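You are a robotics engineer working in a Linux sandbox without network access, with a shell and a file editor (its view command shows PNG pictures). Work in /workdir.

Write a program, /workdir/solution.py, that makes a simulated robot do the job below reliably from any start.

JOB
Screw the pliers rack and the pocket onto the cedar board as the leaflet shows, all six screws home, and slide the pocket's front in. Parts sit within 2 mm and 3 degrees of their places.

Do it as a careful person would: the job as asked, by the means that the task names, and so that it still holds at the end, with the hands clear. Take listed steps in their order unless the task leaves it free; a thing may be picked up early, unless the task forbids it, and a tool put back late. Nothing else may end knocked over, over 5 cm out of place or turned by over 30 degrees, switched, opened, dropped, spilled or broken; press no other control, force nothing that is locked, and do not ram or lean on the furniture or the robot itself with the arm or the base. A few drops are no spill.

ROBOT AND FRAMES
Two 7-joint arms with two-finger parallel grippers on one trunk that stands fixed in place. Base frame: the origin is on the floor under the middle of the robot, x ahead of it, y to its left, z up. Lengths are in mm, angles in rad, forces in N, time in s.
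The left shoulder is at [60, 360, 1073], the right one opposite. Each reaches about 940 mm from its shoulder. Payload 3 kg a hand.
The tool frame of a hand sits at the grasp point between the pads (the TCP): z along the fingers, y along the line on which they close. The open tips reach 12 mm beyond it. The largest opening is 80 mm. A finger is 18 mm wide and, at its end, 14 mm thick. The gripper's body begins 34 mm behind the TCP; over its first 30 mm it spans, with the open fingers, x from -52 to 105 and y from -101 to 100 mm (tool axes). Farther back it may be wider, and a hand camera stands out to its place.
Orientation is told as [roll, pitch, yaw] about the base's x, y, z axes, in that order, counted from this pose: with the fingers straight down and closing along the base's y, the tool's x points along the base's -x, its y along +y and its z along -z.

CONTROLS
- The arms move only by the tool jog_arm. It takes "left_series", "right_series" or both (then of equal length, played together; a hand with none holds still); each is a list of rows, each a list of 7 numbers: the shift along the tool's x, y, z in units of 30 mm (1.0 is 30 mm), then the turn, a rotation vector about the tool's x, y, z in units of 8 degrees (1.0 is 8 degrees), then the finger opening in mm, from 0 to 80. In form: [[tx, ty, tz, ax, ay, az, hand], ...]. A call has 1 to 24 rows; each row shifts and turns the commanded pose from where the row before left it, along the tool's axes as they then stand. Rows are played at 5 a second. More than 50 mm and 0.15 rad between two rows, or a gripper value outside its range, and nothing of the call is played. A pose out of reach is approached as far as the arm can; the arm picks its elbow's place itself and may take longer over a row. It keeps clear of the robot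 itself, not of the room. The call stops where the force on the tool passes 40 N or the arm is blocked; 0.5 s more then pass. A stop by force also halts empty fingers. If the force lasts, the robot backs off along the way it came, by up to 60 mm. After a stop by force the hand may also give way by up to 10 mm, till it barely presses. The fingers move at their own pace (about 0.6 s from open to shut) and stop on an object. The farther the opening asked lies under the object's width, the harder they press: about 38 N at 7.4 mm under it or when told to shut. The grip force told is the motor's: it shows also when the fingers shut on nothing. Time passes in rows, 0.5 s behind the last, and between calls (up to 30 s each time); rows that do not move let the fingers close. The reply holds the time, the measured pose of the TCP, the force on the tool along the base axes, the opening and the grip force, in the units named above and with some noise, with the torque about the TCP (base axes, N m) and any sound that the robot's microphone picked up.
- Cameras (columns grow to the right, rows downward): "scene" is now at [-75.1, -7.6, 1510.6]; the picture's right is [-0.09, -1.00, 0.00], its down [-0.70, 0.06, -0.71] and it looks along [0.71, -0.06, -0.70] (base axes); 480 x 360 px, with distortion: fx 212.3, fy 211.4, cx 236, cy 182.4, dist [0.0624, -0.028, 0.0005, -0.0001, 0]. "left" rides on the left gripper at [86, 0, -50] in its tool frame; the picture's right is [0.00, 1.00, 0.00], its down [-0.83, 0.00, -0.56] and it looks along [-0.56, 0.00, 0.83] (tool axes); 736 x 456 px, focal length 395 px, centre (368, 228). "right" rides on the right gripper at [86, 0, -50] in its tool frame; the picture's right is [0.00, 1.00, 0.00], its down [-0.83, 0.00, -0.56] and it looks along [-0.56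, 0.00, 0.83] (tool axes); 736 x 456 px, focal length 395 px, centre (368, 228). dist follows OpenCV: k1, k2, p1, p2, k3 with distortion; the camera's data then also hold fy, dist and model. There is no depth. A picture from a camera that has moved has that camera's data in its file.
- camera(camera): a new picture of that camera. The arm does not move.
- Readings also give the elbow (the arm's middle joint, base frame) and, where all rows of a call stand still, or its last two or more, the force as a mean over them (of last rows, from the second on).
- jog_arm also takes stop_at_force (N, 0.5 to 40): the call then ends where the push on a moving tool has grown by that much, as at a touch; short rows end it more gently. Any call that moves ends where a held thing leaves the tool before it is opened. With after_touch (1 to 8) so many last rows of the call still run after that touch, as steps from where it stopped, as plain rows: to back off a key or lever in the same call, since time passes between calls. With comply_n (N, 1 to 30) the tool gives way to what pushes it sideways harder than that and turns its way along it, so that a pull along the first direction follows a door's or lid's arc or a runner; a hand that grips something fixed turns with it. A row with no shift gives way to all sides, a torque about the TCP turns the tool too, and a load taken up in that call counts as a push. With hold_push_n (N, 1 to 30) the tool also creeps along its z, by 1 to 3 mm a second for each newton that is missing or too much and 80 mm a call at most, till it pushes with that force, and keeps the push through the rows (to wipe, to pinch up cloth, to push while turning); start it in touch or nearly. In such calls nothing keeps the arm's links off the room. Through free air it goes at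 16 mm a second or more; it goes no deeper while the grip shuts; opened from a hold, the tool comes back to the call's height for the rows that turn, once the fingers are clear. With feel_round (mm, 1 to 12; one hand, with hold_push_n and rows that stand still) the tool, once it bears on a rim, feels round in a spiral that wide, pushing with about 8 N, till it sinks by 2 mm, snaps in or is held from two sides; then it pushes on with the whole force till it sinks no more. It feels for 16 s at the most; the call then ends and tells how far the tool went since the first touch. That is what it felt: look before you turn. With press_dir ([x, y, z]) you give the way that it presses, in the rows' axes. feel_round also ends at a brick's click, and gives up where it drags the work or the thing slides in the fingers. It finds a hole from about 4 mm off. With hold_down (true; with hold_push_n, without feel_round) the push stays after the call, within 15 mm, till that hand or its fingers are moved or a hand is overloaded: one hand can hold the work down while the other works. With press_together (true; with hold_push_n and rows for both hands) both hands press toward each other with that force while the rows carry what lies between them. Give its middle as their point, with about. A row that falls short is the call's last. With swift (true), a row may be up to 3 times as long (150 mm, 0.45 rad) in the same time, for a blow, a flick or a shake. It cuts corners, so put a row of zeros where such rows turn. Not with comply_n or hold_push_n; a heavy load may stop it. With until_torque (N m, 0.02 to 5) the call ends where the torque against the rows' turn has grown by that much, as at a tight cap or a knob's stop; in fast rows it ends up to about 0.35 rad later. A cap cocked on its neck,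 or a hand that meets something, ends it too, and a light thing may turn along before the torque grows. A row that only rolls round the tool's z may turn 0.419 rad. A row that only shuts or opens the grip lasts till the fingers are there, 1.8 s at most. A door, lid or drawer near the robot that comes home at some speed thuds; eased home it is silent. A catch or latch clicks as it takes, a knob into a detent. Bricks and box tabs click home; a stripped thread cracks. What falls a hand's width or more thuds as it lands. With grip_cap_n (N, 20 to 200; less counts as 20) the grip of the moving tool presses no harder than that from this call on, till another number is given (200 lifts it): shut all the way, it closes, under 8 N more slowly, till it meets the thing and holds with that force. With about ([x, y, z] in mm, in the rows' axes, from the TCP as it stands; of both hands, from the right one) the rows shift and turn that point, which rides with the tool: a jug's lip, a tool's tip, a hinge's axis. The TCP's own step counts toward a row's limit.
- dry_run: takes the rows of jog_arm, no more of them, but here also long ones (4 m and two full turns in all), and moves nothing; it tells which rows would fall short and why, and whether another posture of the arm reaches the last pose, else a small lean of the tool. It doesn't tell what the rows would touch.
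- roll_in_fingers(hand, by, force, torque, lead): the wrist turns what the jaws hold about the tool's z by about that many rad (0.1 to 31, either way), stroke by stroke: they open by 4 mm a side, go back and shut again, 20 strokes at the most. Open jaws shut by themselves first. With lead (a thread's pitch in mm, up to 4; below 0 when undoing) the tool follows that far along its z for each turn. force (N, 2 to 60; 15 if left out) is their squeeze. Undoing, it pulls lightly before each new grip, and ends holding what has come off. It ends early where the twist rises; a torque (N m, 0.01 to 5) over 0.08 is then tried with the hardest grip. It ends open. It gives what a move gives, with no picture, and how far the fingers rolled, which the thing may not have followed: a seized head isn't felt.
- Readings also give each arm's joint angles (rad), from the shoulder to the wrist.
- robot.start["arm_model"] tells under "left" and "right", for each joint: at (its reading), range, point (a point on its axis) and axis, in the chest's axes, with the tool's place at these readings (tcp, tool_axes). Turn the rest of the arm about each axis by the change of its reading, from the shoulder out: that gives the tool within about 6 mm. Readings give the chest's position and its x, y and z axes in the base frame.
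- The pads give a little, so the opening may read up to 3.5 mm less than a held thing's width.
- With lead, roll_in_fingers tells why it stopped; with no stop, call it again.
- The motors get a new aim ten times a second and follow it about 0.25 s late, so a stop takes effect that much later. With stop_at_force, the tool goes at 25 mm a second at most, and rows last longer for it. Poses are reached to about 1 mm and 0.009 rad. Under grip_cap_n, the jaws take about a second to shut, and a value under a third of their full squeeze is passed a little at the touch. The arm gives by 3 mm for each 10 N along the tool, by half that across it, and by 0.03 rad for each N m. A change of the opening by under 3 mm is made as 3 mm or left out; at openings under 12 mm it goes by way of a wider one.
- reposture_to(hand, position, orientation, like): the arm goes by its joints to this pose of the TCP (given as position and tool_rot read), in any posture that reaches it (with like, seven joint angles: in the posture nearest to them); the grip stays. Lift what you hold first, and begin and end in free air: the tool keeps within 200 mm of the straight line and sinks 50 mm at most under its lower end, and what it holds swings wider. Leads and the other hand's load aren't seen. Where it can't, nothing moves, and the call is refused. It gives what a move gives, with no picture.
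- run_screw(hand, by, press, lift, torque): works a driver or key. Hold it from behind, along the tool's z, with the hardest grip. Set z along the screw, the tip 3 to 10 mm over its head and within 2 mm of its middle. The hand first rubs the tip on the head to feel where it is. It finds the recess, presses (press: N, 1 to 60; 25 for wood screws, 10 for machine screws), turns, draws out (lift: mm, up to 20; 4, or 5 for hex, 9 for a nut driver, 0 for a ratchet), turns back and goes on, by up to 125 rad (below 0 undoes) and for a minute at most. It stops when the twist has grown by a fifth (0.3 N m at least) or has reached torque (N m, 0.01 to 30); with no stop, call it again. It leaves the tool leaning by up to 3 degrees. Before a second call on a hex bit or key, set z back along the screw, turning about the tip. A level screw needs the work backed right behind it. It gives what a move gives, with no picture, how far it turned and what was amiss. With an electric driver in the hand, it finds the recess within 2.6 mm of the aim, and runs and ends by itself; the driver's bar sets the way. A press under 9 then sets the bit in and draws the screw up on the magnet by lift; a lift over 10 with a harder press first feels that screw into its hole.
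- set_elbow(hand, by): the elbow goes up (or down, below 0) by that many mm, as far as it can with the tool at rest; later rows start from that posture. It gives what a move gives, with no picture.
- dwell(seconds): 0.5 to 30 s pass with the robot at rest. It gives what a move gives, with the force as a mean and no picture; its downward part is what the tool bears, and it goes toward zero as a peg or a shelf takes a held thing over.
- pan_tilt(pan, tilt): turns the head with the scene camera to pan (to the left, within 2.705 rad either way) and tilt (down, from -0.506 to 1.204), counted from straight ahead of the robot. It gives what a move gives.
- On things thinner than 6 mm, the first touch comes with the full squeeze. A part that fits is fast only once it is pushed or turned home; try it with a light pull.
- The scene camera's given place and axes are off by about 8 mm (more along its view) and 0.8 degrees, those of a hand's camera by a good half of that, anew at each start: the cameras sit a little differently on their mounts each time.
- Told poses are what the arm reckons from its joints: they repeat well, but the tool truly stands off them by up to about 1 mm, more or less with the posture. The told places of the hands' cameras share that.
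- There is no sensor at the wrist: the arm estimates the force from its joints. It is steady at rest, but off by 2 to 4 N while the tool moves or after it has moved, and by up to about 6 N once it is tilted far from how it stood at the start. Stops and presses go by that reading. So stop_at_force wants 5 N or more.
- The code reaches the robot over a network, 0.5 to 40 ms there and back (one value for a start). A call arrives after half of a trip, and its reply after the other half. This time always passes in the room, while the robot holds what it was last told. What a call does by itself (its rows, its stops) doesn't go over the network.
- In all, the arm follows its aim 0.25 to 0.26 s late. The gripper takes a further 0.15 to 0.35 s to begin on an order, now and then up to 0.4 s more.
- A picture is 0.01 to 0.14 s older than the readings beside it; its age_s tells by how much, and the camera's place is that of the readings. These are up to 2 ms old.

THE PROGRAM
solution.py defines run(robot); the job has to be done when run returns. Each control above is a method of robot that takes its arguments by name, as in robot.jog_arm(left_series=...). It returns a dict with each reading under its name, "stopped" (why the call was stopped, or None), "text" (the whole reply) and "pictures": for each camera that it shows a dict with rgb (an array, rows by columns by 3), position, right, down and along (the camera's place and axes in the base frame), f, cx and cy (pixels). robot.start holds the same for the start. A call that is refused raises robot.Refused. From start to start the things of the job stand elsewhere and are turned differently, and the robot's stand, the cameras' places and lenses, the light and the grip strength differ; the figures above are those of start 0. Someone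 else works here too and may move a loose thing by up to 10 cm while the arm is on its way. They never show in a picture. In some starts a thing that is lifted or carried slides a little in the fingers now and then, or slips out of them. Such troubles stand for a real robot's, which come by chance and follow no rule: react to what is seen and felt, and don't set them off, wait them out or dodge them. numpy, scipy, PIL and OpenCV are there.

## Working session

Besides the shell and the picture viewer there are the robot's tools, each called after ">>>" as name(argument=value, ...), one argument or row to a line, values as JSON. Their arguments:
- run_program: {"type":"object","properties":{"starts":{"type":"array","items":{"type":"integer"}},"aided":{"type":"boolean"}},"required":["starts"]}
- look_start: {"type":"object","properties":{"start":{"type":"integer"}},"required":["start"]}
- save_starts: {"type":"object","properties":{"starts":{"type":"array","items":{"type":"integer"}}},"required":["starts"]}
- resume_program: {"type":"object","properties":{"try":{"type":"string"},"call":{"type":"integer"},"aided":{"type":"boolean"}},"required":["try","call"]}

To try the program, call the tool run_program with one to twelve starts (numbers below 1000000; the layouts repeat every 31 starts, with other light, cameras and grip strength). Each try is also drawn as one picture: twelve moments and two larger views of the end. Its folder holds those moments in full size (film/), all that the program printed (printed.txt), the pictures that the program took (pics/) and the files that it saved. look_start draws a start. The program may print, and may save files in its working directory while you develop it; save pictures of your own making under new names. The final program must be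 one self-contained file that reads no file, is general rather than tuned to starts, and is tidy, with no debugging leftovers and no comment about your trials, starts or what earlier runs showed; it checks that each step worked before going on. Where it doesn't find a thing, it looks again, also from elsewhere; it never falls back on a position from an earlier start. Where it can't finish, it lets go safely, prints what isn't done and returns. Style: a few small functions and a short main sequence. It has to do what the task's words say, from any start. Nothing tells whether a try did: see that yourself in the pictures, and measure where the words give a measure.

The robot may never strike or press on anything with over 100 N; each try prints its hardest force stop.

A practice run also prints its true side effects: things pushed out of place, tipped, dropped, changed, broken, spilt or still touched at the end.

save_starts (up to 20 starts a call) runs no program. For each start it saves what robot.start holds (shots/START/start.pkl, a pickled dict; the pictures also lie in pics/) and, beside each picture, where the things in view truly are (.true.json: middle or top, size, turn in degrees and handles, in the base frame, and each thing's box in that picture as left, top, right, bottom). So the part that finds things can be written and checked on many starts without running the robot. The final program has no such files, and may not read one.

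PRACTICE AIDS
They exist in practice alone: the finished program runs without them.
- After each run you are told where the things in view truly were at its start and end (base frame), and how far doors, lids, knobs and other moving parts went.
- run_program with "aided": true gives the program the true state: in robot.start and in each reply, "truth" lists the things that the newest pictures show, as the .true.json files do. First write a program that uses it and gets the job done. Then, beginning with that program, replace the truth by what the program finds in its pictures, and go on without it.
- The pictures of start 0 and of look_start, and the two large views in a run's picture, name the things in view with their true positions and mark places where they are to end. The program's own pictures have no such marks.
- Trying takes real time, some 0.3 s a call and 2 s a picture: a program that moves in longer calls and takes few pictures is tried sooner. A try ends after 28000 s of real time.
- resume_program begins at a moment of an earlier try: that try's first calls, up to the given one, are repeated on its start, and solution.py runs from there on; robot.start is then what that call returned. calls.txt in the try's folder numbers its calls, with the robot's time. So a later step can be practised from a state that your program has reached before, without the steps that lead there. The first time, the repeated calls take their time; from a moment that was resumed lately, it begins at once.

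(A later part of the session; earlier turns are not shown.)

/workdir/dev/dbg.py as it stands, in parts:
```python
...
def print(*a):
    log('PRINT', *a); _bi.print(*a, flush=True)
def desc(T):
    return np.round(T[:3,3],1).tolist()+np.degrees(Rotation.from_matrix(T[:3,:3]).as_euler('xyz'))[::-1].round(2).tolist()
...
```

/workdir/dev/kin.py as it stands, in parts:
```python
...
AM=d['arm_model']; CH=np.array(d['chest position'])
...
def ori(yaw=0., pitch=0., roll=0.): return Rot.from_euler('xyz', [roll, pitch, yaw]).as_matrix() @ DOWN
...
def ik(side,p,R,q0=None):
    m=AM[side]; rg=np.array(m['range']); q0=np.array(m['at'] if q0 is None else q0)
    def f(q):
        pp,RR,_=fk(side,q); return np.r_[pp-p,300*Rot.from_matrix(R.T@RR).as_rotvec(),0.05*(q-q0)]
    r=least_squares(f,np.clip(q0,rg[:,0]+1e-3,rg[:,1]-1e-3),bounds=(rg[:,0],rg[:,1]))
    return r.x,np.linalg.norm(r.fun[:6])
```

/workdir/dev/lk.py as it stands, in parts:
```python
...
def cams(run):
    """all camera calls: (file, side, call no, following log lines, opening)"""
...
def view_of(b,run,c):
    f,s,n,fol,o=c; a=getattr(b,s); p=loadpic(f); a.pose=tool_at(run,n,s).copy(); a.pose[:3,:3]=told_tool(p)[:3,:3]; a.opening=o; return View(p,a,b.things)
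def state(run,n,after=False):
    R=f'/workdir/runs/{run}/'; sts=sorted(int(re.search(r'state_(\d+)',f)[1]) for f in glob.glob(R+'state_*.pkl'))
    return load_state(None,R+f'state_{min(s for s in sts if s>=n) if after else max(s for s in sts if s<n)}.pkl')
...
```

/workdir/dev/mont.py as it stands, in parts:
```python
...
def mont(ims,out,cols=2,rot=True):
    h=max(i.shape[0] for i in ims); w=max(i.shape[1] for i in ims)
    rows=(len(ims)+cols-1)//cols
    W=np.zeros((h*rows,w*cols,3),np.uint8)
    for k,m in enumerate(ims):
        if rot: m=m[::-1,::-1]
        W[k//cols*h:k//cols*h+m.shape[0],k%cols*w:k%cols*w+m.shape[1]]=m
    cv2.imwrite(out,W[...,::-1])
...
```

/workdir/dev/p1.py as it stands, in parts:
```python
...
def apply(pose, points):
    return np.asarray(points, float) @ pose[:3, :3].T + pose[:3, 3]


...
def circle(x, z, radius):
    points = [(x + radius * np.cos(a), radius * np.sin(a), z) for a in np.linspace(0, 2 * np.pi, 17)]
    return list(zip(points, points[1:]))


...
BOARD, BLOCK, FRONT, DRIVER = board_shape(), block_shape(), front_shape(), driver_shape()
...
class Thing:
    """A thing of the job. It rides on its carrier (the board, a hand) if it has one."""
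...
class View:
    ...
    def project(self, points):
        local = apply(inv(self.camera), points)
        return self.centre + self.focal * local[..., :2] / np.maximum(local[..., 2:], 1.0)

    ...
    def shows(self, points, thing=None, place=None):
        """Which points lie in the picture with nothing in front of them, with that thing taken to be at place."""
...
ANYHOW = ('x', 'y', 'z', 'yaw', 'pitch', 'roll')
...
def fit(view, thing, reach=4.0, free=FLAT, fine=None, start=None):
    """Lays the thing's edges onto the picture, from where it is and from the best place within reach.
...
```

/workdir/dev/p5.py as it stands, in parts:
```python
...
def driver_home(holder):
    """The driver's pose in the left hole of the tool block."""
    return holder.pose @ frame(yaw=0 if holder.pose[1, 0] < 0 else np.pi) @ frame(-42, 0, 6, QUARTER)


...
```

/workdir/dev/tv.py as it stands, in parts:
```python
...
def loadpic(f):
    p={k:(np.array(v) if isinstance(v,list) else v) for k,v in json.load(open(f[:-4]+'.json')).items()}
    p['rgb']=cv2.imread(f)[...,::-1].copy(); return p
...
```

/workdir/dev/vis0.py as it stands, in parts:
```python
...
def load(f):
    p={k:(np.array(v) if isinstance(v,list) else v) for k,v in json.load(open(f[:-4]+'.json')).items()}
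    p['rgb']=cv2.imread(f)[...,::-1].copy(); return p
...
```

View /workdir/pics/m.png

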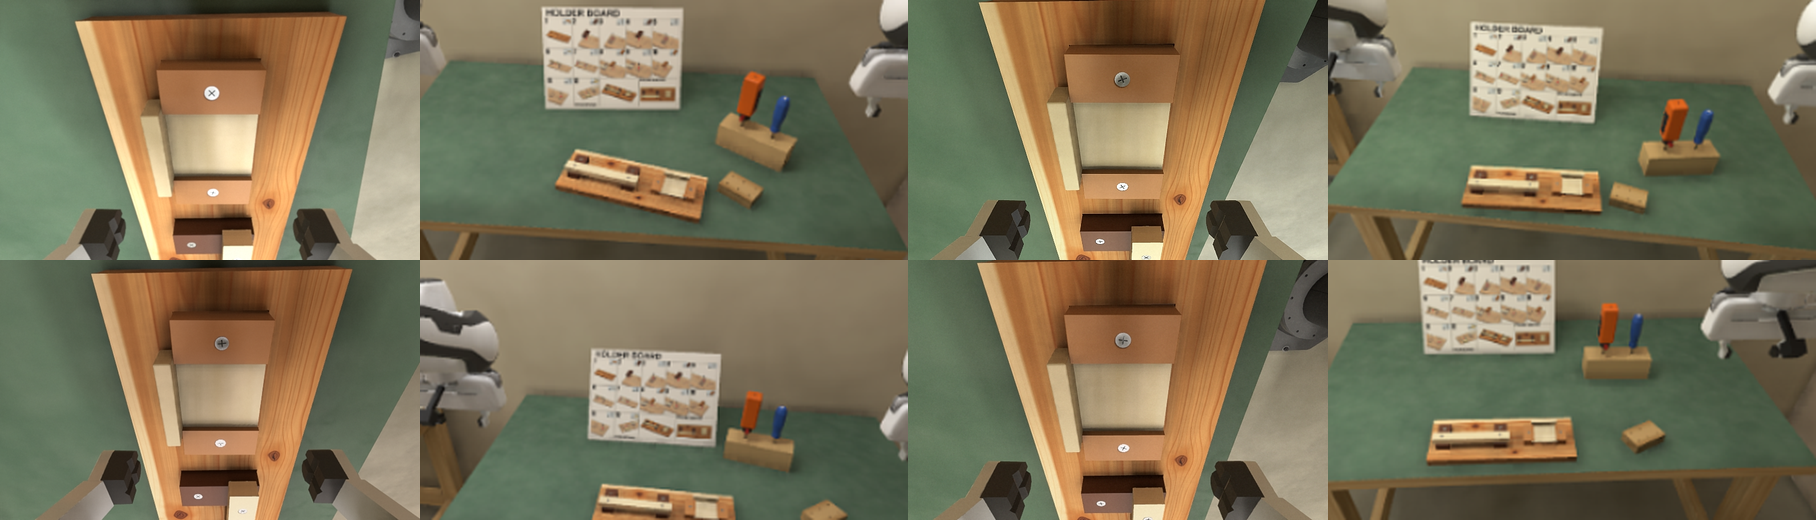

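```bash
cd /workdir; grep -n "driver in holder" runs/08[12]_start*/trace.txt | sed 's/.*start//' | awk '{print $1, $5, $NF}' | cut -c1-40 | tr '\n' ';'; echo; awk '/held thing left/{f=1} f' runs/082_start238/trace.txt | grep -v "STATE\|^confirm\|camera" | head -60 | sed 's/T\[[^]]*\]//; s/right joints allow.*//; s/left joints allow.*//' | cut -c1-300
```

```text
225/trace.txt:137:driver [-2.6, 0.784482;226/trace.txt:205:driver [-1.8, 1.0;227/trace.txt:162:driver [0.3, 0.8839285;228/trace.txt:160:driver [-0.8, 1.0;229/trace.txt:259:driver [-1.4, 1.0;230/trace.txt:249:driver [-0.7, 1.0;231/trace.txt:156:driver [-0.6, 1.0;232/trace.txt:229:driver [-0.9, 1.0;233/trace.txt:181:driver [-0.7, 0.992307;234/trace.txt:162:driver [-0.6, 0.069230;234/trace.txt:187:driver [-1.2, 0.069230;234/trace.txt:235:driver [-0.8, 1.0;235/trace.txt:186:driver [-0.8, 0.948275;236/trace.txt:180:driver [-0.7, 0.991379;237/trace.txt:184:driver [-0.9, 1.0;238/trace.txt:170:driver [-1.4, 1.0;239/trace.txt:186:driver [-1.3, 1.0;240/trace.txt:210:driver [-1.0, 1.0;241/trace.txt:211:driver [-1.5, 1.0;242/trace.txt:215:driver [-1.5, 0.850877;243/trace.txt:149:driver [-0.6, 1.0;244/trace.txt:163:driver [-0.4, 1.0;245/trace.txt:205:driver [-1.1, 0.491228;245/trace.txt:231:driver [-0.7, 0.543859;246/trace.txt:223:driver [-1.2, 1.0;247/trace.txt:242:driver [-0.5, 1.0;248/trace.txt:204:driver [-0.9, 1.0;
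  #272 jog_arm {'right': 16} t=443.1 | [569.3, -417.0, 1077.4] [-0.004, -0.023, 0.058] F[0.0, -0.5, 0.2]  o0.0 g28.9 J[-0.1, -0.1, 0.0, 2.2, 0.0, 1.0, -0.2] 
PRINT Trying to place the left block: stopped in row 14 (right hand): the held thing left the tool.
=== STEP get ready
  #273 jog_arm {'left': 3} t=444.4 | [558.7, 449.6, 1080.4] [0.005, -0.004, 0.0] F[-1.0, -0.4, 0.7]  o43.2 g0.2 J[0.3, -0.1, -0.5, 2.2, -0.1, 1.1, -0.1] 
  #274 jog_arm {'left': 2} t=445.3 | [558.7, 449.6, 1080.4] [0.005, -0.004, 0.0] F[-1.0, -0.3, 0.7]  o43.2 g0.1 J[0.3, -0.1, -0.5, 2.2, -0.1, 1.1, -0.1] 
  #275 jog_arm {'right': 3} t=446.9 | [569.3, -416.8, 1077.4] [-0.004, -0.023, 0.058] F[-0.1, -0.6, 0.0]  o10.1 g0.0 J[-0.2, -0.1, 0.0, 2.2, 0.0, 1.0, -0.2] 
  #276 jog_arm {'right': 2} t=447.8 | [569.4, -416.8, 1079.7] [-0.004, -0.023, 0.058] F[-0.3, -1.0, -0.6]  o10.1 g0.2 J[-0.1, -0.1, 0.0, 2.2, 0.0, 1.0, -0.2] 
  #277 jog_arm {'left': 9, 'right': 9} t=450.1 | [559.9, 140.0, 1079.6] [0.002, -0.002, 0.002] F[0.6, 0.2, 0.3]  o43.2 g0.1 J[0.5, -0.0, -0.1, 2.1, -0.0, 1.1, 0.4] | [560.5, -139.8, 1080.3] [0.004, 0.003, 0.003] F[-0.1, -1.3, -0.5] T[0.11, 0.08, -0.09] o10.1 g0.1 J[0.1, -0.0, 0.3, 2.1, 0.0, 1.1, 0.4
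  #280 jog_arm {'left': 11} t=453.4 | [561.0, 450.3, 1079.3] [-0.004, 0.003, 0.0] F[-0.9, -0.5, 0.2]  o43.2 g0.1 J[0.2, -0.1, -0.4, 2.2, -0.1, 1.1, -0.1] 
  #281 jog_arm {'right': 6} t=456.0 | [499.1, -220.3, 1100.0] [-0.003, 0.002, -0.003] F[-0.6, -0.4, 0.9]  o79.9 g0.0 J[0.1, -0.3, 0.2, 2.3, 0.1, 1.1, 0.3] 
  #283 jog_arm {'right': 8} t=458.1 | [618.5, -372.0, 1088.6] [0.002, -0.003, 0.136] F[-1.1, 0.1, -0.2]  o79.9 g0.1 J[-0.1, 0.0, 0.1, 2.0, 0.0, 1.1, -0.2] 
  #285 jog_arm {'right': 10} t=460.8 | [572.5, -341.8, 982.2] [0.0, -0.002, -0.656] F[-0.9, -1.6, -0.1]  o79.9 g0.1 J[-0.0, 0.0, 0.1, 2.3, -0.0, 0.8, 0.7] 
  #287 jog_arm {'right': 13} t=463.9 | [569.9, -441.8, 981.3] [0.0, 0.007, 0.543] F[-0.1, 0.4, 0.5]  o79.9 g0.1 J[-0.2, 0.0, -0.0, 2.3, -0.0, 0.8, -0.7] 
body [648.7, -400.0, 763.2, 175.17, 0.0, 0.0] [1.  2.1]
ends [ 0.03  0.02  0.06  0.05 -0.03 -0.02 -0.06 -0.05] 4.04
ends [ 0.02  0.91  2.17  0.66 -0.02 -0.91 -2.17 -0.66] 3.97
fallen [648.7, -400.0, 742.2, -4.83, 0.0, 0.0] 2 -41
  #289 jog_arm {'right': 12} t=466.9 | [652.6, -399.6, 825.4] [0.002, 0.201, -0.085] F[-0.1, -0.3, 0.6]  o79.9 g0.0 J[-0.1, 0.6, -0.0, 1.9, 0.0, 0.9, 0.0] 
  #290 jog_arm {'right': 12, 'stop_at_force': 15} t=469.9 | [652.8, -400.2, 775.1] [0.002, 0.201, -0.085] F[-0.9, 0.3, 0.7]  o79.9 g0.1 J[-0.1, 0.7, -0.0, 1.9, 0.0, 0.8, 0.0] 
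  #291 jog_arm {'right': 6} t=472.2 | [652.6, -400.0, 775.2] [0.002, 0.199, -0.085] F[-3.9, 0.9, 6.0]  o41.9 g36.1 J[-0.1, 0.7, -0.0, 1.9, 0.0, 0.8, 0.0] 
  #292 jog_arm {'right': 9} t=474.5 | [652.4, -400.7, 845.3] [0.002, 0.199, -0.085] F[-0.5, 0.4, -4.3]  o41.8 g37.2 J[-0.1, 0.5, -0.0, 1.9, 0.0, 0.9, 0.0] 
lay [640.0, -520.0, 740.0, -90.0, 0.0, 0.0] 62.20972157776205
  #293 jog_arm {'right': 24} t=481.1 | [642.0, -524.2, 815.0] [0.004, 0.199, -1.566] F[-0.6, 0.2, -3.6]  o41.8 g36.6 J[-0.2, 0.6, -0.2, 1.9, 0.4, 0.7, 0.9] 
  #294 jog_arm {'right': 2} t=482.0 | [641.9, -524.5, 792.4] [0.002, 0.199, -1.566] F[-0.7, -1.2, -2.3]  o41.8 g36.9 J[-0.2, 0.6, -0.1, 1.9, 0.4, 0.7, 0.9] 
  #295 jog_arm {'right': 8, 'stop_at_force': 8} t=484.1 | [640.6, -524.7, 775.1] [0.001, 0.199, -1.574] F[-1.0, -2.3, 2.6]  o41.9 g36.3 J[-0.2, 0.7, -0.1, 1.9, 0.5, 0.7, 0.9] 
  #296 jog_arm {'right': 4} t=486.1 | [640.7, -523.6, 773.3] [0.003, 0.199, -1.574] F[-1.0, -0.5, 1.9]  o69.8 g0.0 J[-0.2, 0.7, -0.1, 1.9, 0.5, 0.7, 0.9] 
  #297 jog_arm {'right': 3} t=487.2 | [640.4, -523.8, 812.8] [0.003, 0.199, -1.574] F[-0.4, -0.4, 0.0]  o69.8 g0.0 J[-0.2, 0.6, -0.2, 1.9, 0.4, 0.7, 0.9] 
  #298 jog_arm {'right': 12} t=490.1 | [581.4, -453.5, 973.7] [0.0, -0.002, -0.871] F[-0.2, -1.6, -1.0]  o79.9 g0.1 J[-0.0, 0.1, -0.2, 2.3, 0.0, 0.8, 0.7] 
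  #300 jog_arm {'right': 13} t=493.3 | [556.6, -550.9, 971.9] [0.005, -0.002, 0.326] F[-0.8, -0.2, 0.7]  o79.9 g0.0 J[-0.2, 0.1, -0.2, 2.2, 0.0, 0.8, -0.7] 
body [639.9, -519.6, 762.6, 89.42, 0.0, 0.0] [0.7 1.6]
ends [-0.1  -0.14  0.09  0.07  0.1   0.14 -0.09 -0.07] 4.39
ends [-0.17  0.05  1.78  1.38  0.17 -0.05 -1.78 -1.38] 3.92
fallen [639.9, -519.6, 741.6, -90.58, 0.0, 0.0] 2 62
  #302 jog_arm {'right': 8} t=496.4 | [659.6, -520.1, 818.3] [-0.004, 0.005, -0.003] F[-0.4, -0.6, 0.4]  o0.0 g28.2 J[-0.1, 0.6, -0.2, 1.9, 0.1, 0.6, -0.4] 
  #303 jog_arm {'right': 5, 'stop_at_force': 10} t=498.0 | [660.1, -519.4, 798.9] [-0.003, -0.004, -0.012] F[-0.3, -0.6, 0.9]  o0.0 g29.0 J[-0.1, 0.6, -0.2, 1.9, 0.2, 0.6, -0.4] 
  #304 jog_arm {'right': 3, 'hold_push_n': 6, 'press_dir': [0.0, 0.0, 1.0]} t=499.1 | [659.8, -519.3, 794.7] [-0.003, -0.004, -0.012] F[-1.8, -0.1, 0.5]  o0.0 g28.7 J[-0.1, 0.6, -0.1, 1.9, 0.2, 0.6, -0.4] 
  #305 jog_arm {'right': 24, 'hold_push_n': 5, 'press_dir': [0.0, 0.0, 1.0]} t=504.4 | [695.4, -519.6, 784.6] [-0.003, -0.002, -0.012] F[-1.6, 0.2, 0.5]  o0.0 g29.4 J[-0.1, 0.7, -0.1, 1.8, 0.2, 0.6, -0.3] 
  #306 jog_arm {'right': 5, 'hold_push_n': 5, 'press_dir': [0.0, 0.0, 1.0]} t=505.9 | [701.9, -519.3, 774.5] [-0.003, -0.004, -0.012] F[-1.2, -0.4, 1.1]  o0.0 g29.3 J[-0.1, 0.8, -0.1, 1.7, 0.2, 0.6, -0.3] 
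  #307 jog_arm {'right': 3} t=507.1 | [701.1, -520.4, 814.8] [-0.003, -0.004, -0.012] F[0.0, 0.1, 0.2]  o0.0 g29.2 J[-0.1, 0.7, -0.1, 1.8, 0.1, 0.7, -0.3] 
  #308 jog_arm {'right': 13} t=510.2 | [611.0, -454.7, 975.5] [0.0, 0.005, -0.859] F[0.0, -1.2, 0.2]  o79.6 g0.0 J[0.1, 0.2, -0.3, 2.1, 0.1, 0.9, 0.6] 
  #310 jog_arm {'right': 13} t=513.3 | [586.5, -551.3, 973.9] [0.002, -0.002, 0.345] F[-0.8, -0.3, 0.5]  o79.6 g0.0 J[-0.1, 0.2, -0.2, 2.1, 0.1, 0.8, -0.7] 
body [658.8, -519.4, 767.6, 87.06, 0.0, 0.0] [2.2 5.4]
ends [-0.07 -0.12  0.08  0.05  0.07  0.12 -0.08 -0.05] 4.33
ends [-0.06  0.92 -0.05  0.05  0.06 -0.92  0.05 -0.05] 4.0
fallen [658.8, -519.4, 746.6, -92.94, 0.0, 0.0] 1 48
  #312 jog_arm {'right': 7} t=516.3 | [663.1, -520.0, 823.3] [0.0, 0.002, -0.049] F[-1.4, 0.5, 0.7]  o0.0 g29.1 J[-0.1, 0.6, -0.2, 1.9, 0.2, 0.6, -0.3] 
  #313 jog_arm {'right': 5, 'stop_at_force': 10} t=517.8 | [665.0, -519.3, 807.6] [0.0, -0.002, -0.049] F[-1.9, 0.3, 8.2]  o0.0 g28.6 J[-0.1, 0.6, -0.2, 1.9, 0.2, 0.6, -0.3] 
  #314 jog_arm {'right': 3, 'hold_push_n': 6, 'press_dir': [0.0, -0.0, 1.0]} t=519.0 | [665.4, -519.3, 807.6] [0.0, 0.0, -0.049] F[-1.6, -0.5, 5.4]  o0.0 g28.9 J[-0.1, 0.6, -0.2, 1.9, 0.2, 0.6, -0.3] 
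  #315 jog_arm {'right': 24, 'hold_push_n': 5, 'press_dir': [-0.0, -0.0, 1.0]} t=524.3 | [700.8, -520.9, 795.4] [0.0, 0.002, -0.051] F[-4.5, 2.8, 6.6]  o0.0 g29.3 J[-0.1, 0.7, -0.2, 1.7, 0.2, 0.7, -0.3] 
  #316 jog_arm {'right': 5, 'hold_push_n': 5, 'press_dir': [-0.0, -0.0, 1.0]} t=525.8 | [706.5, -520.8, 796.3] [0.0, 0.002, -0.051] F[-3.5, 1.1, 4.8]  o0.0 g28.8 J[-0.1, 0.8, -0.2, 1.7, 0.2, 0.7, -0.3] 
  #317 jog_arm {'right': 3} t=526.9 | [706.0, -521.4, 833.9] [0.0, 0.0, -0.049] F[-0.7, -0.2, -0.3]  o0.0 g28.8 J[-0.1, 0.7, -0.2, 1.7, 0.2, 0.7, -0.3] 
  #318 jog_arm {'right': 13} t=530.0 | [628.5, -455.4, 978.8] [-0.002, -0.005, -0.851] F[-1.2, -0.6, 0.7]  o79.7 g0.0 J[0.2, 0.2, -0.3, 2.1, 0.1, 0.9, 0.6] 
  #320 jog_arm {'right': 13} t=533.2 | [604.8, -553.4, 978.9] [0.009, 0.002, 0.344] F[-1.1, 0.4, 0.8]  o79.7 g0.1 J[-0.1, 0.2, -0.3, 2.1, 0.1, 0.9, -0.7] 
body [680.6, -520.2, 762.5, 89.18, 0.0, 0.0] [0.6 1.6]
ends [-0.1  -0.13  0.09  0.08  0.1   0.13 -0.09 -0.08] 4.33
ends [ 0.92 -0.02 -0.02 -0.31 -0.92  0.02  0.02  0.31] 3.93
fallen [680.6, -520.2, 741.5, -90.82, 0.0, 0.0] 0 31
  #322 jog_arm {'right': 8} t=536.2 | [681.5, -484.2, 818.6] [-0.004, 0.002, -0.012] F[-0.1, 0.2, 0.5]  o0.0 g28.7 J[0.0, 0.6, -0.2, 1.9, 0.2, 0.7, -0.3] 
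  #323 jog_arm {'right': 6, 'stop_at_force': 10} t=537.9 | [681.3, -483.8, 798.6] [-0.004, 0.002, -0.012] F[-0.8, -0.6, 0.8]  o0.0 g28.6 J[0.0, 0.7, -0.2, 1.9, 0.2, 0.6, -0.3] 
  #324 jog_arm {'right': 3, 'hold_push_n': 30, 'press_dir': [-0.0, 0.0, 1.0]} t=539.0 | [681.5, -483.8, 794.4] [-0.002, 0.0, -0.012] F[-11.5, 2.0, 26.6]  o0.0 g29.0 J[0.0, 0.7, -0.2, 1.9, 0.2, 0.6, -0.3] 
```

```bash
cd /workdir; awk '/#325 /{f=1} f' runs/082_start238/trace.txt | grep -v "STATE\|^confirm\|camera\|'left'" | head -32 | sed 's/T\[[^]]*\]//; s/right joints allow.*//; s/left joints allow.*//' | cut -c1-330; echo; grep -c . runs/082_start238/trace.txt; grep "^lay\|^fallen\|PRINT" runs/082_start238/trace.txt | sed -n 8,24p | cut -c1-120
```

```text
  #325 jog_arm {'right': 3} t=540.1 | [681.1, -484.0, 821.7] [0.0, -0.004, -0.012] F[-0.8, 0.3, -1.2]  o0.0 g29.3 J[0.0, 0.6, -0.2, 1.9, 0.2, 0.7, -0.3] 
  #326 jog_arm {'right': 13} t=543.2 | [628.1, -455.9, 979.6] [0.0, 0.0, -0.854] F[-0.2, -0.6, -1.3]  o79.9 g0.1 J[0.2, 0.2, -0.4, 2.1, 0.1, 0.9, 0.6] 
  #328 jog_arm {'right': 13} t=546.4 | [605.6, -553.3, 979.8] [0.005, 0.004, 0.349] F[-0.1, 0.0, -0.5]  o79.9 g0.0 J[-0.0, 0.2, -0.3, 2.1, 0.1, 0.9, -0.8] 
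body [680.6, -520.2, 762.6, 89.22, 0.0, 0.0] [0.4 1.4]
ends [-0.09 -0.12  0.1   0.08  0.09  0.12 -0.1  -0.08] 4.34
ends [ 0.94 -0.03 -0.03 -0.3  -0.94  0.03  0.03  0.3 ] 3.94
  #330 jog_arm {'right': 21} t=551.2 | [680.6, -524.9, 824.5] [0.001, 0.201, -1.579] F[-1.0, 0.5, -0.3]  o79.9 g0.0 J[0.1, 0.7, -0.4, 1.8, 0.6, 0.9, 0.9] 
  #331 jog_arm {'right': 11, 'stop_at_force': 15} t=553.9 | [681.5, -523.7, 774.7] [0.002, 0.201, -1.588] F[-0.9, 0.3, 0.2]  o79.9 g0.0 J[0.0, 0.8, -0.4, 1.7, 0.6, 0.8, 0.9] 
  #332 jog_arm {'right': 6} t=556.0 | [681.4, -523.7, 774.5] [0.002, 0.194, -1.588] F[-0.2, 0.2, -0.8]  o41.9 g36.6 J[0.0, 0.8, -0.4, 1.7, 0.6, 0.8, 0.9] 
  #333 jog_arm {'right': 9} t=558.3 | [681.2, -523.8, 844.5] [0.002, 0.192, -1.588] F[-0.5, -1.2, -3.6]  o41.9 g37.1 J[0.1, 0.7, -0.4, 1.8, 0.6, 0.9, 0.9] 
  #334 jog_arm {'right': 24} t=563.8 | [678.2, -520.2, 1058.8] [0.015, -0.787, -0.754] F[-0.3, -0.6, -2.7]  o41.9 g36.3 J[0.5, 0.1, -0.8, 2.2, -1.0, 0.3, 1.4] 
  #335 jog_arm {'right': 8} t=568.3 | [676.6, -517.5, 1070.4] [0.026, -1.375, -0.257] F[-0.9, -0.9, -3.0]  o41.9 g37.0 J[-1.7, 1.0, 1.5, 2.2, -2.9, 0.6, 1.9] 
  #336 jog_arm {'right': 9} t=570.4 | [612.9, -326.9, 1038.1] [0.033, -1.372, 0.136] F[-2.9, -1.3, -2.0]  o41.9 g37.4 J[-1.7, 1.7, 1.5, 2.5, -2.9, 0.7, 1.2] right hand out of reach, approached as far as the arm can: row 8 (row 8: joint 2, 5 at its end (1 is at the shoulder); short by 25.0 mm and 0.017 rad) 
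  #337 jog_arm {'right': 2} t=571.1 | [613.2, -328.1, 1031.7] [0.038, -1.361, 0.131] F[-1.9, -1.8, -0.6]  o41.9 g36.7 J[-1.7, 1.7, 1.5, 2.5, -2.9, 0.7, 1.2] right hand out of reach, approached as far as the arm can: row 1 (row 1: joint 2, 5 at its end (1 is at the shoulder); short by 19.0 mm and 0.017 rad) 
PRINT Trying to get ready: the right hand does not get to its place.
=== STEP get ready
  #340 jog_arm {'right': 3} t=574.8 | [613.8, -329.2, 1015.3] [0.043, -1.345, 0.162] F[-1.8, -1.1, -2.5]  o41.9 g36.9 J[-1.7, 1.7, 1.5, 2.5, -2.9, 0.7, 1.2] 
lay [640.0, -520.0, 740.0, -90.0, 0.0, 0.0] 62.20972157776205
  #344 jog_arm {'right': 23} t=584.5 | [640.6, -524.3, 792.7] [-0.004, 0.187, -1.571] F[-1.3, -1.1, -2.4]  o41.9 g37.3 J[-1.3, 1.1, 1.1, 1.9, -1.0, 0.9, 1.8] 
  #345 jog_arm {'right': 8, 'stop_at_force': 8} t=586.6 | [640.8, -523.6, 774.8] [0.004, 0.199, -1.58] F[-1.4, 0.3, 1.8]  o41.9 g37.1 J[-1.3, 1.1, 1.0, 1.9, -1.0, 0.9, 1.8] 
  #346 jog_arm {'right': 4} t=588.5 | [640.8, -523.5, 773.7] [0.004, 0.199, -1.58] F[-1.5, -0.5, 2.3]  o70.0 g0.0 J[-1.3, 1.1, 1.0, 1.9, -1.0, 0.9, 1.8] 
  #347 jog_arm {'right': 3} t=589.6 | [640.5, -524.0, 813.2] [0.004, 0.199, -1.58] F[-1.1, -0.2, -1.0]  o70.0 g0.1 J[-1.3, 1.1, 1.1, 1.9, -1.0, 1.0, 1.8] 
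  #349 jog_arm {'right': 17} t=595.1 | [559.7, -450.1, 1079.9] [0.0, -0.002, 0.005] F[-0.9, -0.3, -1.0]  o79.9 g0.0 J[-1.7, 1.0, 1.9, 2.1, -0.9, 1.5, 0.5] 
  #350 reposture_to {'hand': 'right', 'position': [560.0, -450.0, 1080.0], 'orientation': [0, 0, 0], 'like': [0.24, -0.08, 0.09, 2.17, 0.01, 1.05, 0.33]} t=599.7 | [560.1, -449.9, 1079.6] [0.0, 0.004, 0.003] F[-1.0, -0.8, -0.8]  o79.9 g0.1 J[0.2, -0.1, -0.3, 2.2, -0.0, 1.1, -0.1]
  #351 jog_arm {'right': 6} t=601.4 | [617.9, -371.5, 1088.7] [-0.002, -0.003, 0.134] F[-1.4, -1.3, 0.5]  o79.9 g0.0 J[0.2, 0.0, -0.3, 2.0, 0.0, 1.1, -0.2] 
  #353 jog_arm {'right': 11} t=604.3 | [581.1, -454.0, 972.7] [0.0, 0.002, -0.866] F[-0.9, -0.6, -0.1]  o79.9 g0.1 J[0.2, 0.1, -0.3, 2.2, 0.0, 0.8, 0.7] 
  #355 jog_arm {'right': 13} t=607.5 | [557.0, -550.6, 972.7] [-0.002, 0.004, 0.33] F[-0.3, 1.0, 0.2]  o79.9 g0.1 J[-0.0, 0.1, -0.4, 2.2, 0.0, 0.8, -0.7] 
body [640.6, -519.8, 761.8, 89.7, 0.0, 0.0] [0.5 1.4]
ends [-0.1  -0.13  0.08  0.08  0.1   0.13 -0.08 -0.08] 4.43
ends [ 0.96 -0.02 -0.07 -0.36 -0.96  0.02  0.07  0.36] 3.94
fallen [640.6, -519.8, 740.8, -90.3, 0.0, 0.0] 0 62
  #357 jog_arm {'right': 8} t=610.6 | [640.9, -482.8, 817.6] [0.002, -0.004, -0.003] F[-1.1, 0.5, 0.7]  o0.0 g28.8 J[0.1, 0.6, -0.3, 2.0, 0.3, 0.6, -0.4] 

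1238
lay [640.0, -520.0, 740.0, -90.0, 0.0, 0.0] 62.20972157776205
fallen [640.6, -519.8, 740.8, -90.3, 0.0, 0.0] 0 62
PRINT Trying to get ready: the right hand does not get to its place.
lay [620.0, -520.0, 740.0, -90.0, 0.0, 0.0] 70.20217724298277
fallen [619.5, -519.9, 740.6, -90.18, 0.0, 0.0] 0 70
PRINT Trying to get ready: the right hand does not get to its place.
lay [620.0, -520.0, 740.0, -90.0, 0.0, 0.0] 70.20217724298277
fallen [620.5, -520.0, 740.6, -90.6, 0.0, 0.0] 0 70
PRINT Trying to get ready: the right hand does not get to its place.
lay [620.0, -520.0, 740.0, -90.0, 0.0, 0.0] 70.20217724298277
fallen [619.8, -520.3, 740.6, -90.34, 0.0, 0.0] 0 70
PRINT Trying to get ready: the right hand does not get to its place.
lay [620.0, -520.0, 740.0, -90.0, 0.0, 0.0] 70.20217724298277
fallen [621.6, -519.9, 740.6, -90.51, 0.0, 0.0] 0 71
PRINT Trying to get ready: the right hand does not get to its place.
lay [620.0, -520.0, 740.0, -90.0, 0.0, 0.0] 70.20217724298277
fallen [619.8, -519.4, 741.1, -90.36, 0.0, 0.0] 0 71
```

```bash
cd /workdir; cat dev/kin.py | head -60; python3 - <<'E'
import pickle
d=pickle.load(open('/workdir/shots/1000/start.pkl','rb'))
for j in (d['arm_model']['right']['joints'] if 'joints' in d['arm_model']['right'] else d['arm_model']['right']): print(j)
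E
ls -d runs/07[0-4]*; awk '/^fallen.* 0 [0-9]+$/{f=1} f' runs/073_start213/trace.txt | grep -v "STATE\|^confirm\|camera\|'left'\|^ends\|^body" | sed -n 8,26p | sed 's/T\[[^]]*\]//; s/right joints allow.*//; s/left joints allow.*//' | cut -c1-250
```

```text
import numpy as np, pickle
from scipy.spatial.transform import Rotation as Rot
from scipy.optimize import least_squares
d=pickle.load(open('/workdir/shots/0/start.pkl','rb'))
AM=d['arm_model']; CH=np.array(d['chest position'])
DOWN=np.diag([-1.,1,-1])
def ori(yaw=0., pitch=0., roll=0.): return Rot.from_euler('xyz', [roll, pitch, yaw]).as_matrix() @ DOWN
def fk(side,q):
    m=AM[side]; R=np.eye(3); t=np.zeros(3); pts=[]
    for i in range(7):
        a=np.array(m['axis'][i]); a/=np.linalg.norm(a); p=np.array(m['point'][i])
        pts.append(R@p+t+CH)
        Ri=Rot.from_rotvec(a*(q[i]-m['at'][i])).as_matrix()
        t=t+R@(p-Ri@p); R=R@Ri
    return R@np.array(m['tcp'])+t+CH, R@np.array(m['tool_axes']).T, pts
def ik(side,p,R,q0=None):
    m=AM[side]; rg=np.array(m['range']); q0=np.array(m['at'] if q0 is None else q0)
    def f(q):
        pp,RR,_=fk(side,q); return np.r_[pp-p,300*Rot.from_matrix(R.T@RR).as_rotvec(),0.05*(q-q0)]
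    r=least_squares(f,np.clip(q0,rg[:,0]+1e-3,rg[:,1]-1e-3),bounds=(rg[:,0],rg[:,1]))
    return r.x,np.linalg.norm(r.fun[:6])
at
range
point
axis
slides
tcp
tool_axes
runs/070_start213
runs/071_start213
runs/072_start213
runs/073_start213
runs/074_start213
  #378 jog_arm {'right': 21} t=631.4 | [680.0, -565.7, 821.8] [0.004, 0.199, -1.538] F[1.1, 1.3, -0.9]  o79.9 g0.1 J[0.1, 0.8, -0.5, 1.7, 0.7, 0.9, 0.8] 
  #379 jog_arm {'right': 11, 'stop_at_force': 15} t=634.1 | [678.8, -563.4, 773.9] [0.004, 0.199, -1.538] F[0.3, 1.3, -1.1]  o79.9 g0.2 J[0.0, 0.8, -0.4, 1.7, 0.7, 0.9, 0.7] 
  #380 jog_arm {'right': 6} t=636.6 | [679.1, -563.4, 774.0] [0.002, 0.199, -1.538] F[1.0, 0.9, -1.2]  o41.9 g41.8 J[0.0, 0.8, -0.4, 1.7, 0.7, 0.9, 0.7] 
  #381 jog_arm {'right': 9} t=638.9 | [678.9, -563.8, 844.2] [0.004, 0.197, -1.538] F[1.1, -0.6, -5.4]  o41.9 g42.1 J[0.1, 0.7, -0.5, 1.7, 0.6, 1.0, 0.8] 
  #382 jog_arm {'right': 24} t=644.3 | [664.2, -558.6, 1057.9] [0.007, -0.784, -0.771] F[1.2, -0.1, -5.4]  o41.9 g42.2 J[0.6, 0.2, -1.0, 2.2, -0.9, 0.2, 1.3] 
  #383 jog_arm {'right': 8} t=649.0 | [654.5, -555.7, 1069.1] [0.004, -1.366, -0.312] F[2.6, 0.6, -5.7]  o41.9 g41.7 J[-1.8, 0.9, 1.6, 2.3, -2.8, 0.6, 2.0] 
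  #384 jog_arm {'right': 10} t=651.5 | [755.6, -332.2, 1011.8] [0.0, -1.375, -0.25] F[1.6, 0.6, -5.1]  o41.9 g42.2 J[-1.2, 1.2, 1.4, 2.2, -2.8, 1.1, 1.8] 
  #385 jog_arm {'right': 5} t=653.1 | [871.1, -363.0, 993.6] [-0.002, -1.375, -0.248] F[0.8, 0.5, -4.4]  o41.9 g42.2 J[-0.9, 1.3, 1.3, 1.7, -2.9, 0.9, 1.8] 
  #386 jog_arm {'right': 3} t=654.2 | [871.6, -364.5, 983.6] [0.04, -1.372, -0.29] F[1.0, 1.2, -3.1]  o41.9 g41.5 J[-0.9, 1.3, 1.3, 1.6, -2.9, 0.9, 1.8] 
   settle [-0.42 -0.35 -0.14] 0.0
  #387 jog_arm {'right': 4} t=655.5 | [871.3, -364.4, 983.5] [0.02, -1.368, -0.231] F[1.0, 1.1, -4.2]  o41.9 g41.6 J[-0.9, 1.2, 1.2, 1.6, -2.9, 0.8, 1.9] 
   settle [ 0.61 -0.48  0.02] 0.0
  #388 jog_arm {'right': 5} t=657.0 | [871.9, -364.7, 983.7] [0.019, -1.367, -0.208] F[1.5, -0.2, -4.1]  o41.9 g42.0 J[-0.9, 1.2, 1.2, 1.6, -2.9, 0.8, 1.9] 
   settle [ 0.13 -0.45 -0.17] 0.0
  #389 jog_arm {'right': 4} t=658.4 | [871.9, -365.4, 983.1] [0.026, -1.372, -0.192] F[1.8, 0.0, -4.1]  o41.9 g41.6 J[-0.9, 1.2, 1.2, 1.6, -2.9, 0.7, 1.9] 
   settle [-0.79 -0.11  0.37] 0.0
  #390 jog_arm {'right': 5} t=659.9 | [871.3, -365.2, 983.9] [0.03, -1.368, -0.176] F[2.5, 0.1, -4.4]  o41.9 g42.1 J[-0.9, 1.1, 1.1, 1.6, -2.9, 0.7, 2.0] 
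   settle [ 0.42 -0.83 -0.38] 0.0
  #391 jog_arm {'right': 4} t=661.2 | [871.9, -365.6, 983.0] [0.03, -1.365, -0.152] F[3.6, 0.5, -4.3]  o41.9 g41.8 J[-0.8, 1.1, 1.0, 1.6, -2.9, 0.6, 2.1] 
```

```bash
cd /workdir/dev; cat > t_horiz.py <<'E'
from kin import *
import itertools
print(np.round(AM['right']['range'],2).tolist())
rg=np.array(AM['right']['range'])
for tilt in (1.37,1.12,0.9,0.67):
  for p in [(740,-307,985),(620,-320,1038),(870,-365,985),(760,-335,1038)]:
    sols=[]
    for q0 in ([0,0,0,2.2,0,-0.3,0],[1.0,0.8,-1.2,2.0,1.5,0.5,0],[-1,0.8,1.2,2.0,-1.5,0.5,0],[0,1.2,0,2.0,0,-0.5,0],[1.5,1.0,-1.5,2.2,2.5,0.6,-1.5]):
        q,e=ik('right',np.array(p,float),ori(0.1,-tilt),np.array(q0,float))
        if e<1: sols.append((np.round(q,1).tolist(),round(np.minimum(q-rg[:,0],rg[:,1]-q).min(),2)))
    print(tilt,p,sols[:3])
E
python3 t_horiz.py
```

```text
[[-2.86, 2.86], [-1.73, 1.73], [-2.86, 2.86], [0.1, 3.04], [-2.86, 2.86], [-0.58, 3.12], [-3.65, 2.08]]
1.37 (740, -307, 985) []
1.37 (620, -320, 1038) []
1.37 (870, -365, 985) [([0.8, 1.0, -1.0, 1.6, 2.9, 0.6, -2.2], np.float64(0.0)), ([0.8, 1.0, -1.0, 1.6, 2.9, 0.6, -2.2], np.float64(0.0))]
1.37 (760, -335, 1038) [([1.3, 1.3, -1.5, 2.1, 2.9, 0.8, -1.7], np.float64(0.0)), ([-1.3, 1.7, 1.6, 2.1, -2.9, 0.7, 1.2], np.float64(0.0)), ([1.3, 1.2, -1.5, 2.1, 2.9, 0.8, -1.7], np.float64(0.0))]
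1.12 (740, -307, 985) [([1.4, 1.4, -1.5, 2.1, 2.6, 0.8, -1.3], np.float64(0.27)), ([-1.3, 1.5, 1.5, 2.1, -2.6, 0.8, 1.3], np.float64(0.25)), ([1.4, 1.1, -1.4, 2.1, 2.6, 0.7, -1.6], np.float64(0.3))]
1.12 (620, -320, 1038) [([-1.6, 1.4, 1.6, 2.5, -2.5, 0.9, 1.3], np.float64(0.3)), ([1.8, 1.0, -1.7, 2.5, 2.5, 0.7, -1.6], np.float64(0.4))]
1.12 (870, -365, 985) [([-0.2, 0.8, 0.2, 1.7, -0.2, -0.4, 0.0], np.float64(0.15)), ([0.9, 1.4, -1.4, 1.6, 2.5, 0.7, -1.4], np.float64(0.37)), ([-1.0, 1.5, 1.4, 1.5, -2.4, 0.5, 1.0], np.float64(0.26))]
1.12 (760, -335, 1038) [([-0.1, 0.4, 0.1, 2.2, -0.2, -0.6, 0.1], np.float64(0.02)), ([1.3, 1.3, -1.5, 2.0, 2.4, 0.8, -1.4], np.float64(0.42)), ([-1.3, 1.4, 1.5, 2.0, -2.4, 0.7, 1.2], np.float64(0.37))]
0.9 (740, -307, 985) [([0.0, 0.4, 0.1, 2.2, -0.0, -0.4, -0.0], np.float64(0.21)), ([1.3, 1.1, -1.4, 2.0, 2.1, 0.7, -1.3], np.float64(0.64)), ([-1.2, 1.1, 1.4, 2.0, -2.1, 0.6, 1.2], np.float64(0.63))]
0.9 (620, -320, 1038) [([0.0, -0.0, 0.0, 2.6, -0.2, -0.4, 0.1], np.float64(0.2)), ([1.2, -0.0, -1.1, 2.6, -0.1, -0.4, 0.1], np.float64(0.2)), ([-1.1, -0.0, 1.1, 2.6, -0.2, -0.4, 0.1], np.float64(0.2))]
0.9 (870, -365, 985) [([-0.2, 0.7, 0.2, 1.7, -0.1, -0.1, -0.1], np.float64(0.46)), ([0.8, 1.1, -1.1, 1.5, 1.9, 0.6, -1.2], np.float64(0.63)), ([-0.9, 1.1, 1.1, 1.5, -1.8, 0.4, 0.9], np.float64(0.6))]
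0.9 (760, -335, 1038) [([-0.2, 0.3, 0.2, 2.1, -0.1, -0.2, 0.0], np.float64(0.35)), ([1.2, 0.9, -1.4, 2.0, 1.9, 0.6, -1.3], np.float64(0.83)), ([-1.2, 0.9, 1.4, 2.0, -1.9, 0.5, 1.1], np.float64(0.79))]
0.67 (740, -307, 985) [([0.0, 0.3, 0.1, 2.1, -0.0, -0.0, -0.0], np.float64(0.57)), ([1.2, 0.7, -1.1, 2.0, 1.5, 0.5, -1.0], np.float64(1.02)), ([-1.0, 0.8, 1.2, 2.0, -1.5, 0.5, 1.0], np.float64(0.97))]
0.67 (620, -320, 1038) [([0.1, -0.1, -0.0, 2.5, 0.2, 0.0, -0.2], np.float64(0.5)), ([0.6, -0.1, -0.5, 2.5, -0.1, 0.0, 0.0], np.float64(0.5)), ([-1.6, 0.7, 1.7, 2.4, -1.5, 0.5, 1.0], np.float64(0.65))]
0.67 (870, -365, 985) [([-0.1, 0.7, 0.1, 1.6, 0.0, 0.2, -0.2], np.float64(0.81)), ([0.7, 1.0, -1.0, 1.5, 1.4, 0.7, -0.9], np.float64(0.72)), ([-0.8, 1.1, 1.1, 1.5, -1.3, 0.6, 0.6], np.float64(0.67))]
0.67 (760, -335, 1038) [([-0.1, 0.3, 0.1, 2.0, 0.1, 0.1, -0.1], np.float64(0.71)), ([1.1, 0.6, -1.2, 1.9, 1.3, 0.5, -0.9], np.float64(1.08)), ([-1.1, 0.7, 1.2, 1.9, -1.3, 0.5, 0.7], np.float64(1.01))]
```

```bash
cd /workdir/dev; cat > t_245.py <<'E'
from lk import *
ims=[]
for run in ('082_start245','081_start225'):
  for c in cams(run):
    if any('driver in holder' in l for l in c[3]):
        b=state(run,c[2]); v=view_of(b,run,c); d=Thing(DRIVER,driver_home(b.holder)); p,m=fit(v,d,6,('x','y')); 
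        p2,m2=fit(v,d,6,('x','y'),('x','y','z')); p3,m3=fit(v,d,6,('x','y'),ANYHOW)
        print(run,c[2],round(m,2),desc(inv(d.pose)@p),round(m2,2),desc(inv(d.pose)@p2),round(m3,2),desc(inv(d.pose)@p3))
        im=loadpic(c[0])['rgb'].copy(); P=apply(p,DRIVER.points); 
        for q in v.project(P[v.shows(P,d,p)]): cv2.circle(im,tuple(np.round(q).astype(int).tolist()),1,(0,255,255),-1)
        ims.append(im); break
mont(ims,'/workdir/pics/m.png',cols=2)
E
python3 t_245.py
```

```text
082_start245 131 0.49 [-0.7, -2.0, 0.0, 0.0, 0.0, 0.0] 0.5 [-0.4, -2.1, -0.7, 0.0, 0.0, 0.0] 1.0 [0.9, 0.8, -0.7, 1.57, -0.6, 0.9]
081_start225 84 0.86 [-2.5, 0.3, 0.0, -0.0, 0.0, 0.0] 0.88 [-2.6, 0.3, 2.5, -0.0, 0.0, 0.0] 0.99 [0.4, -0.1, 0.5, -0.14, -0.95, -0.11]
```

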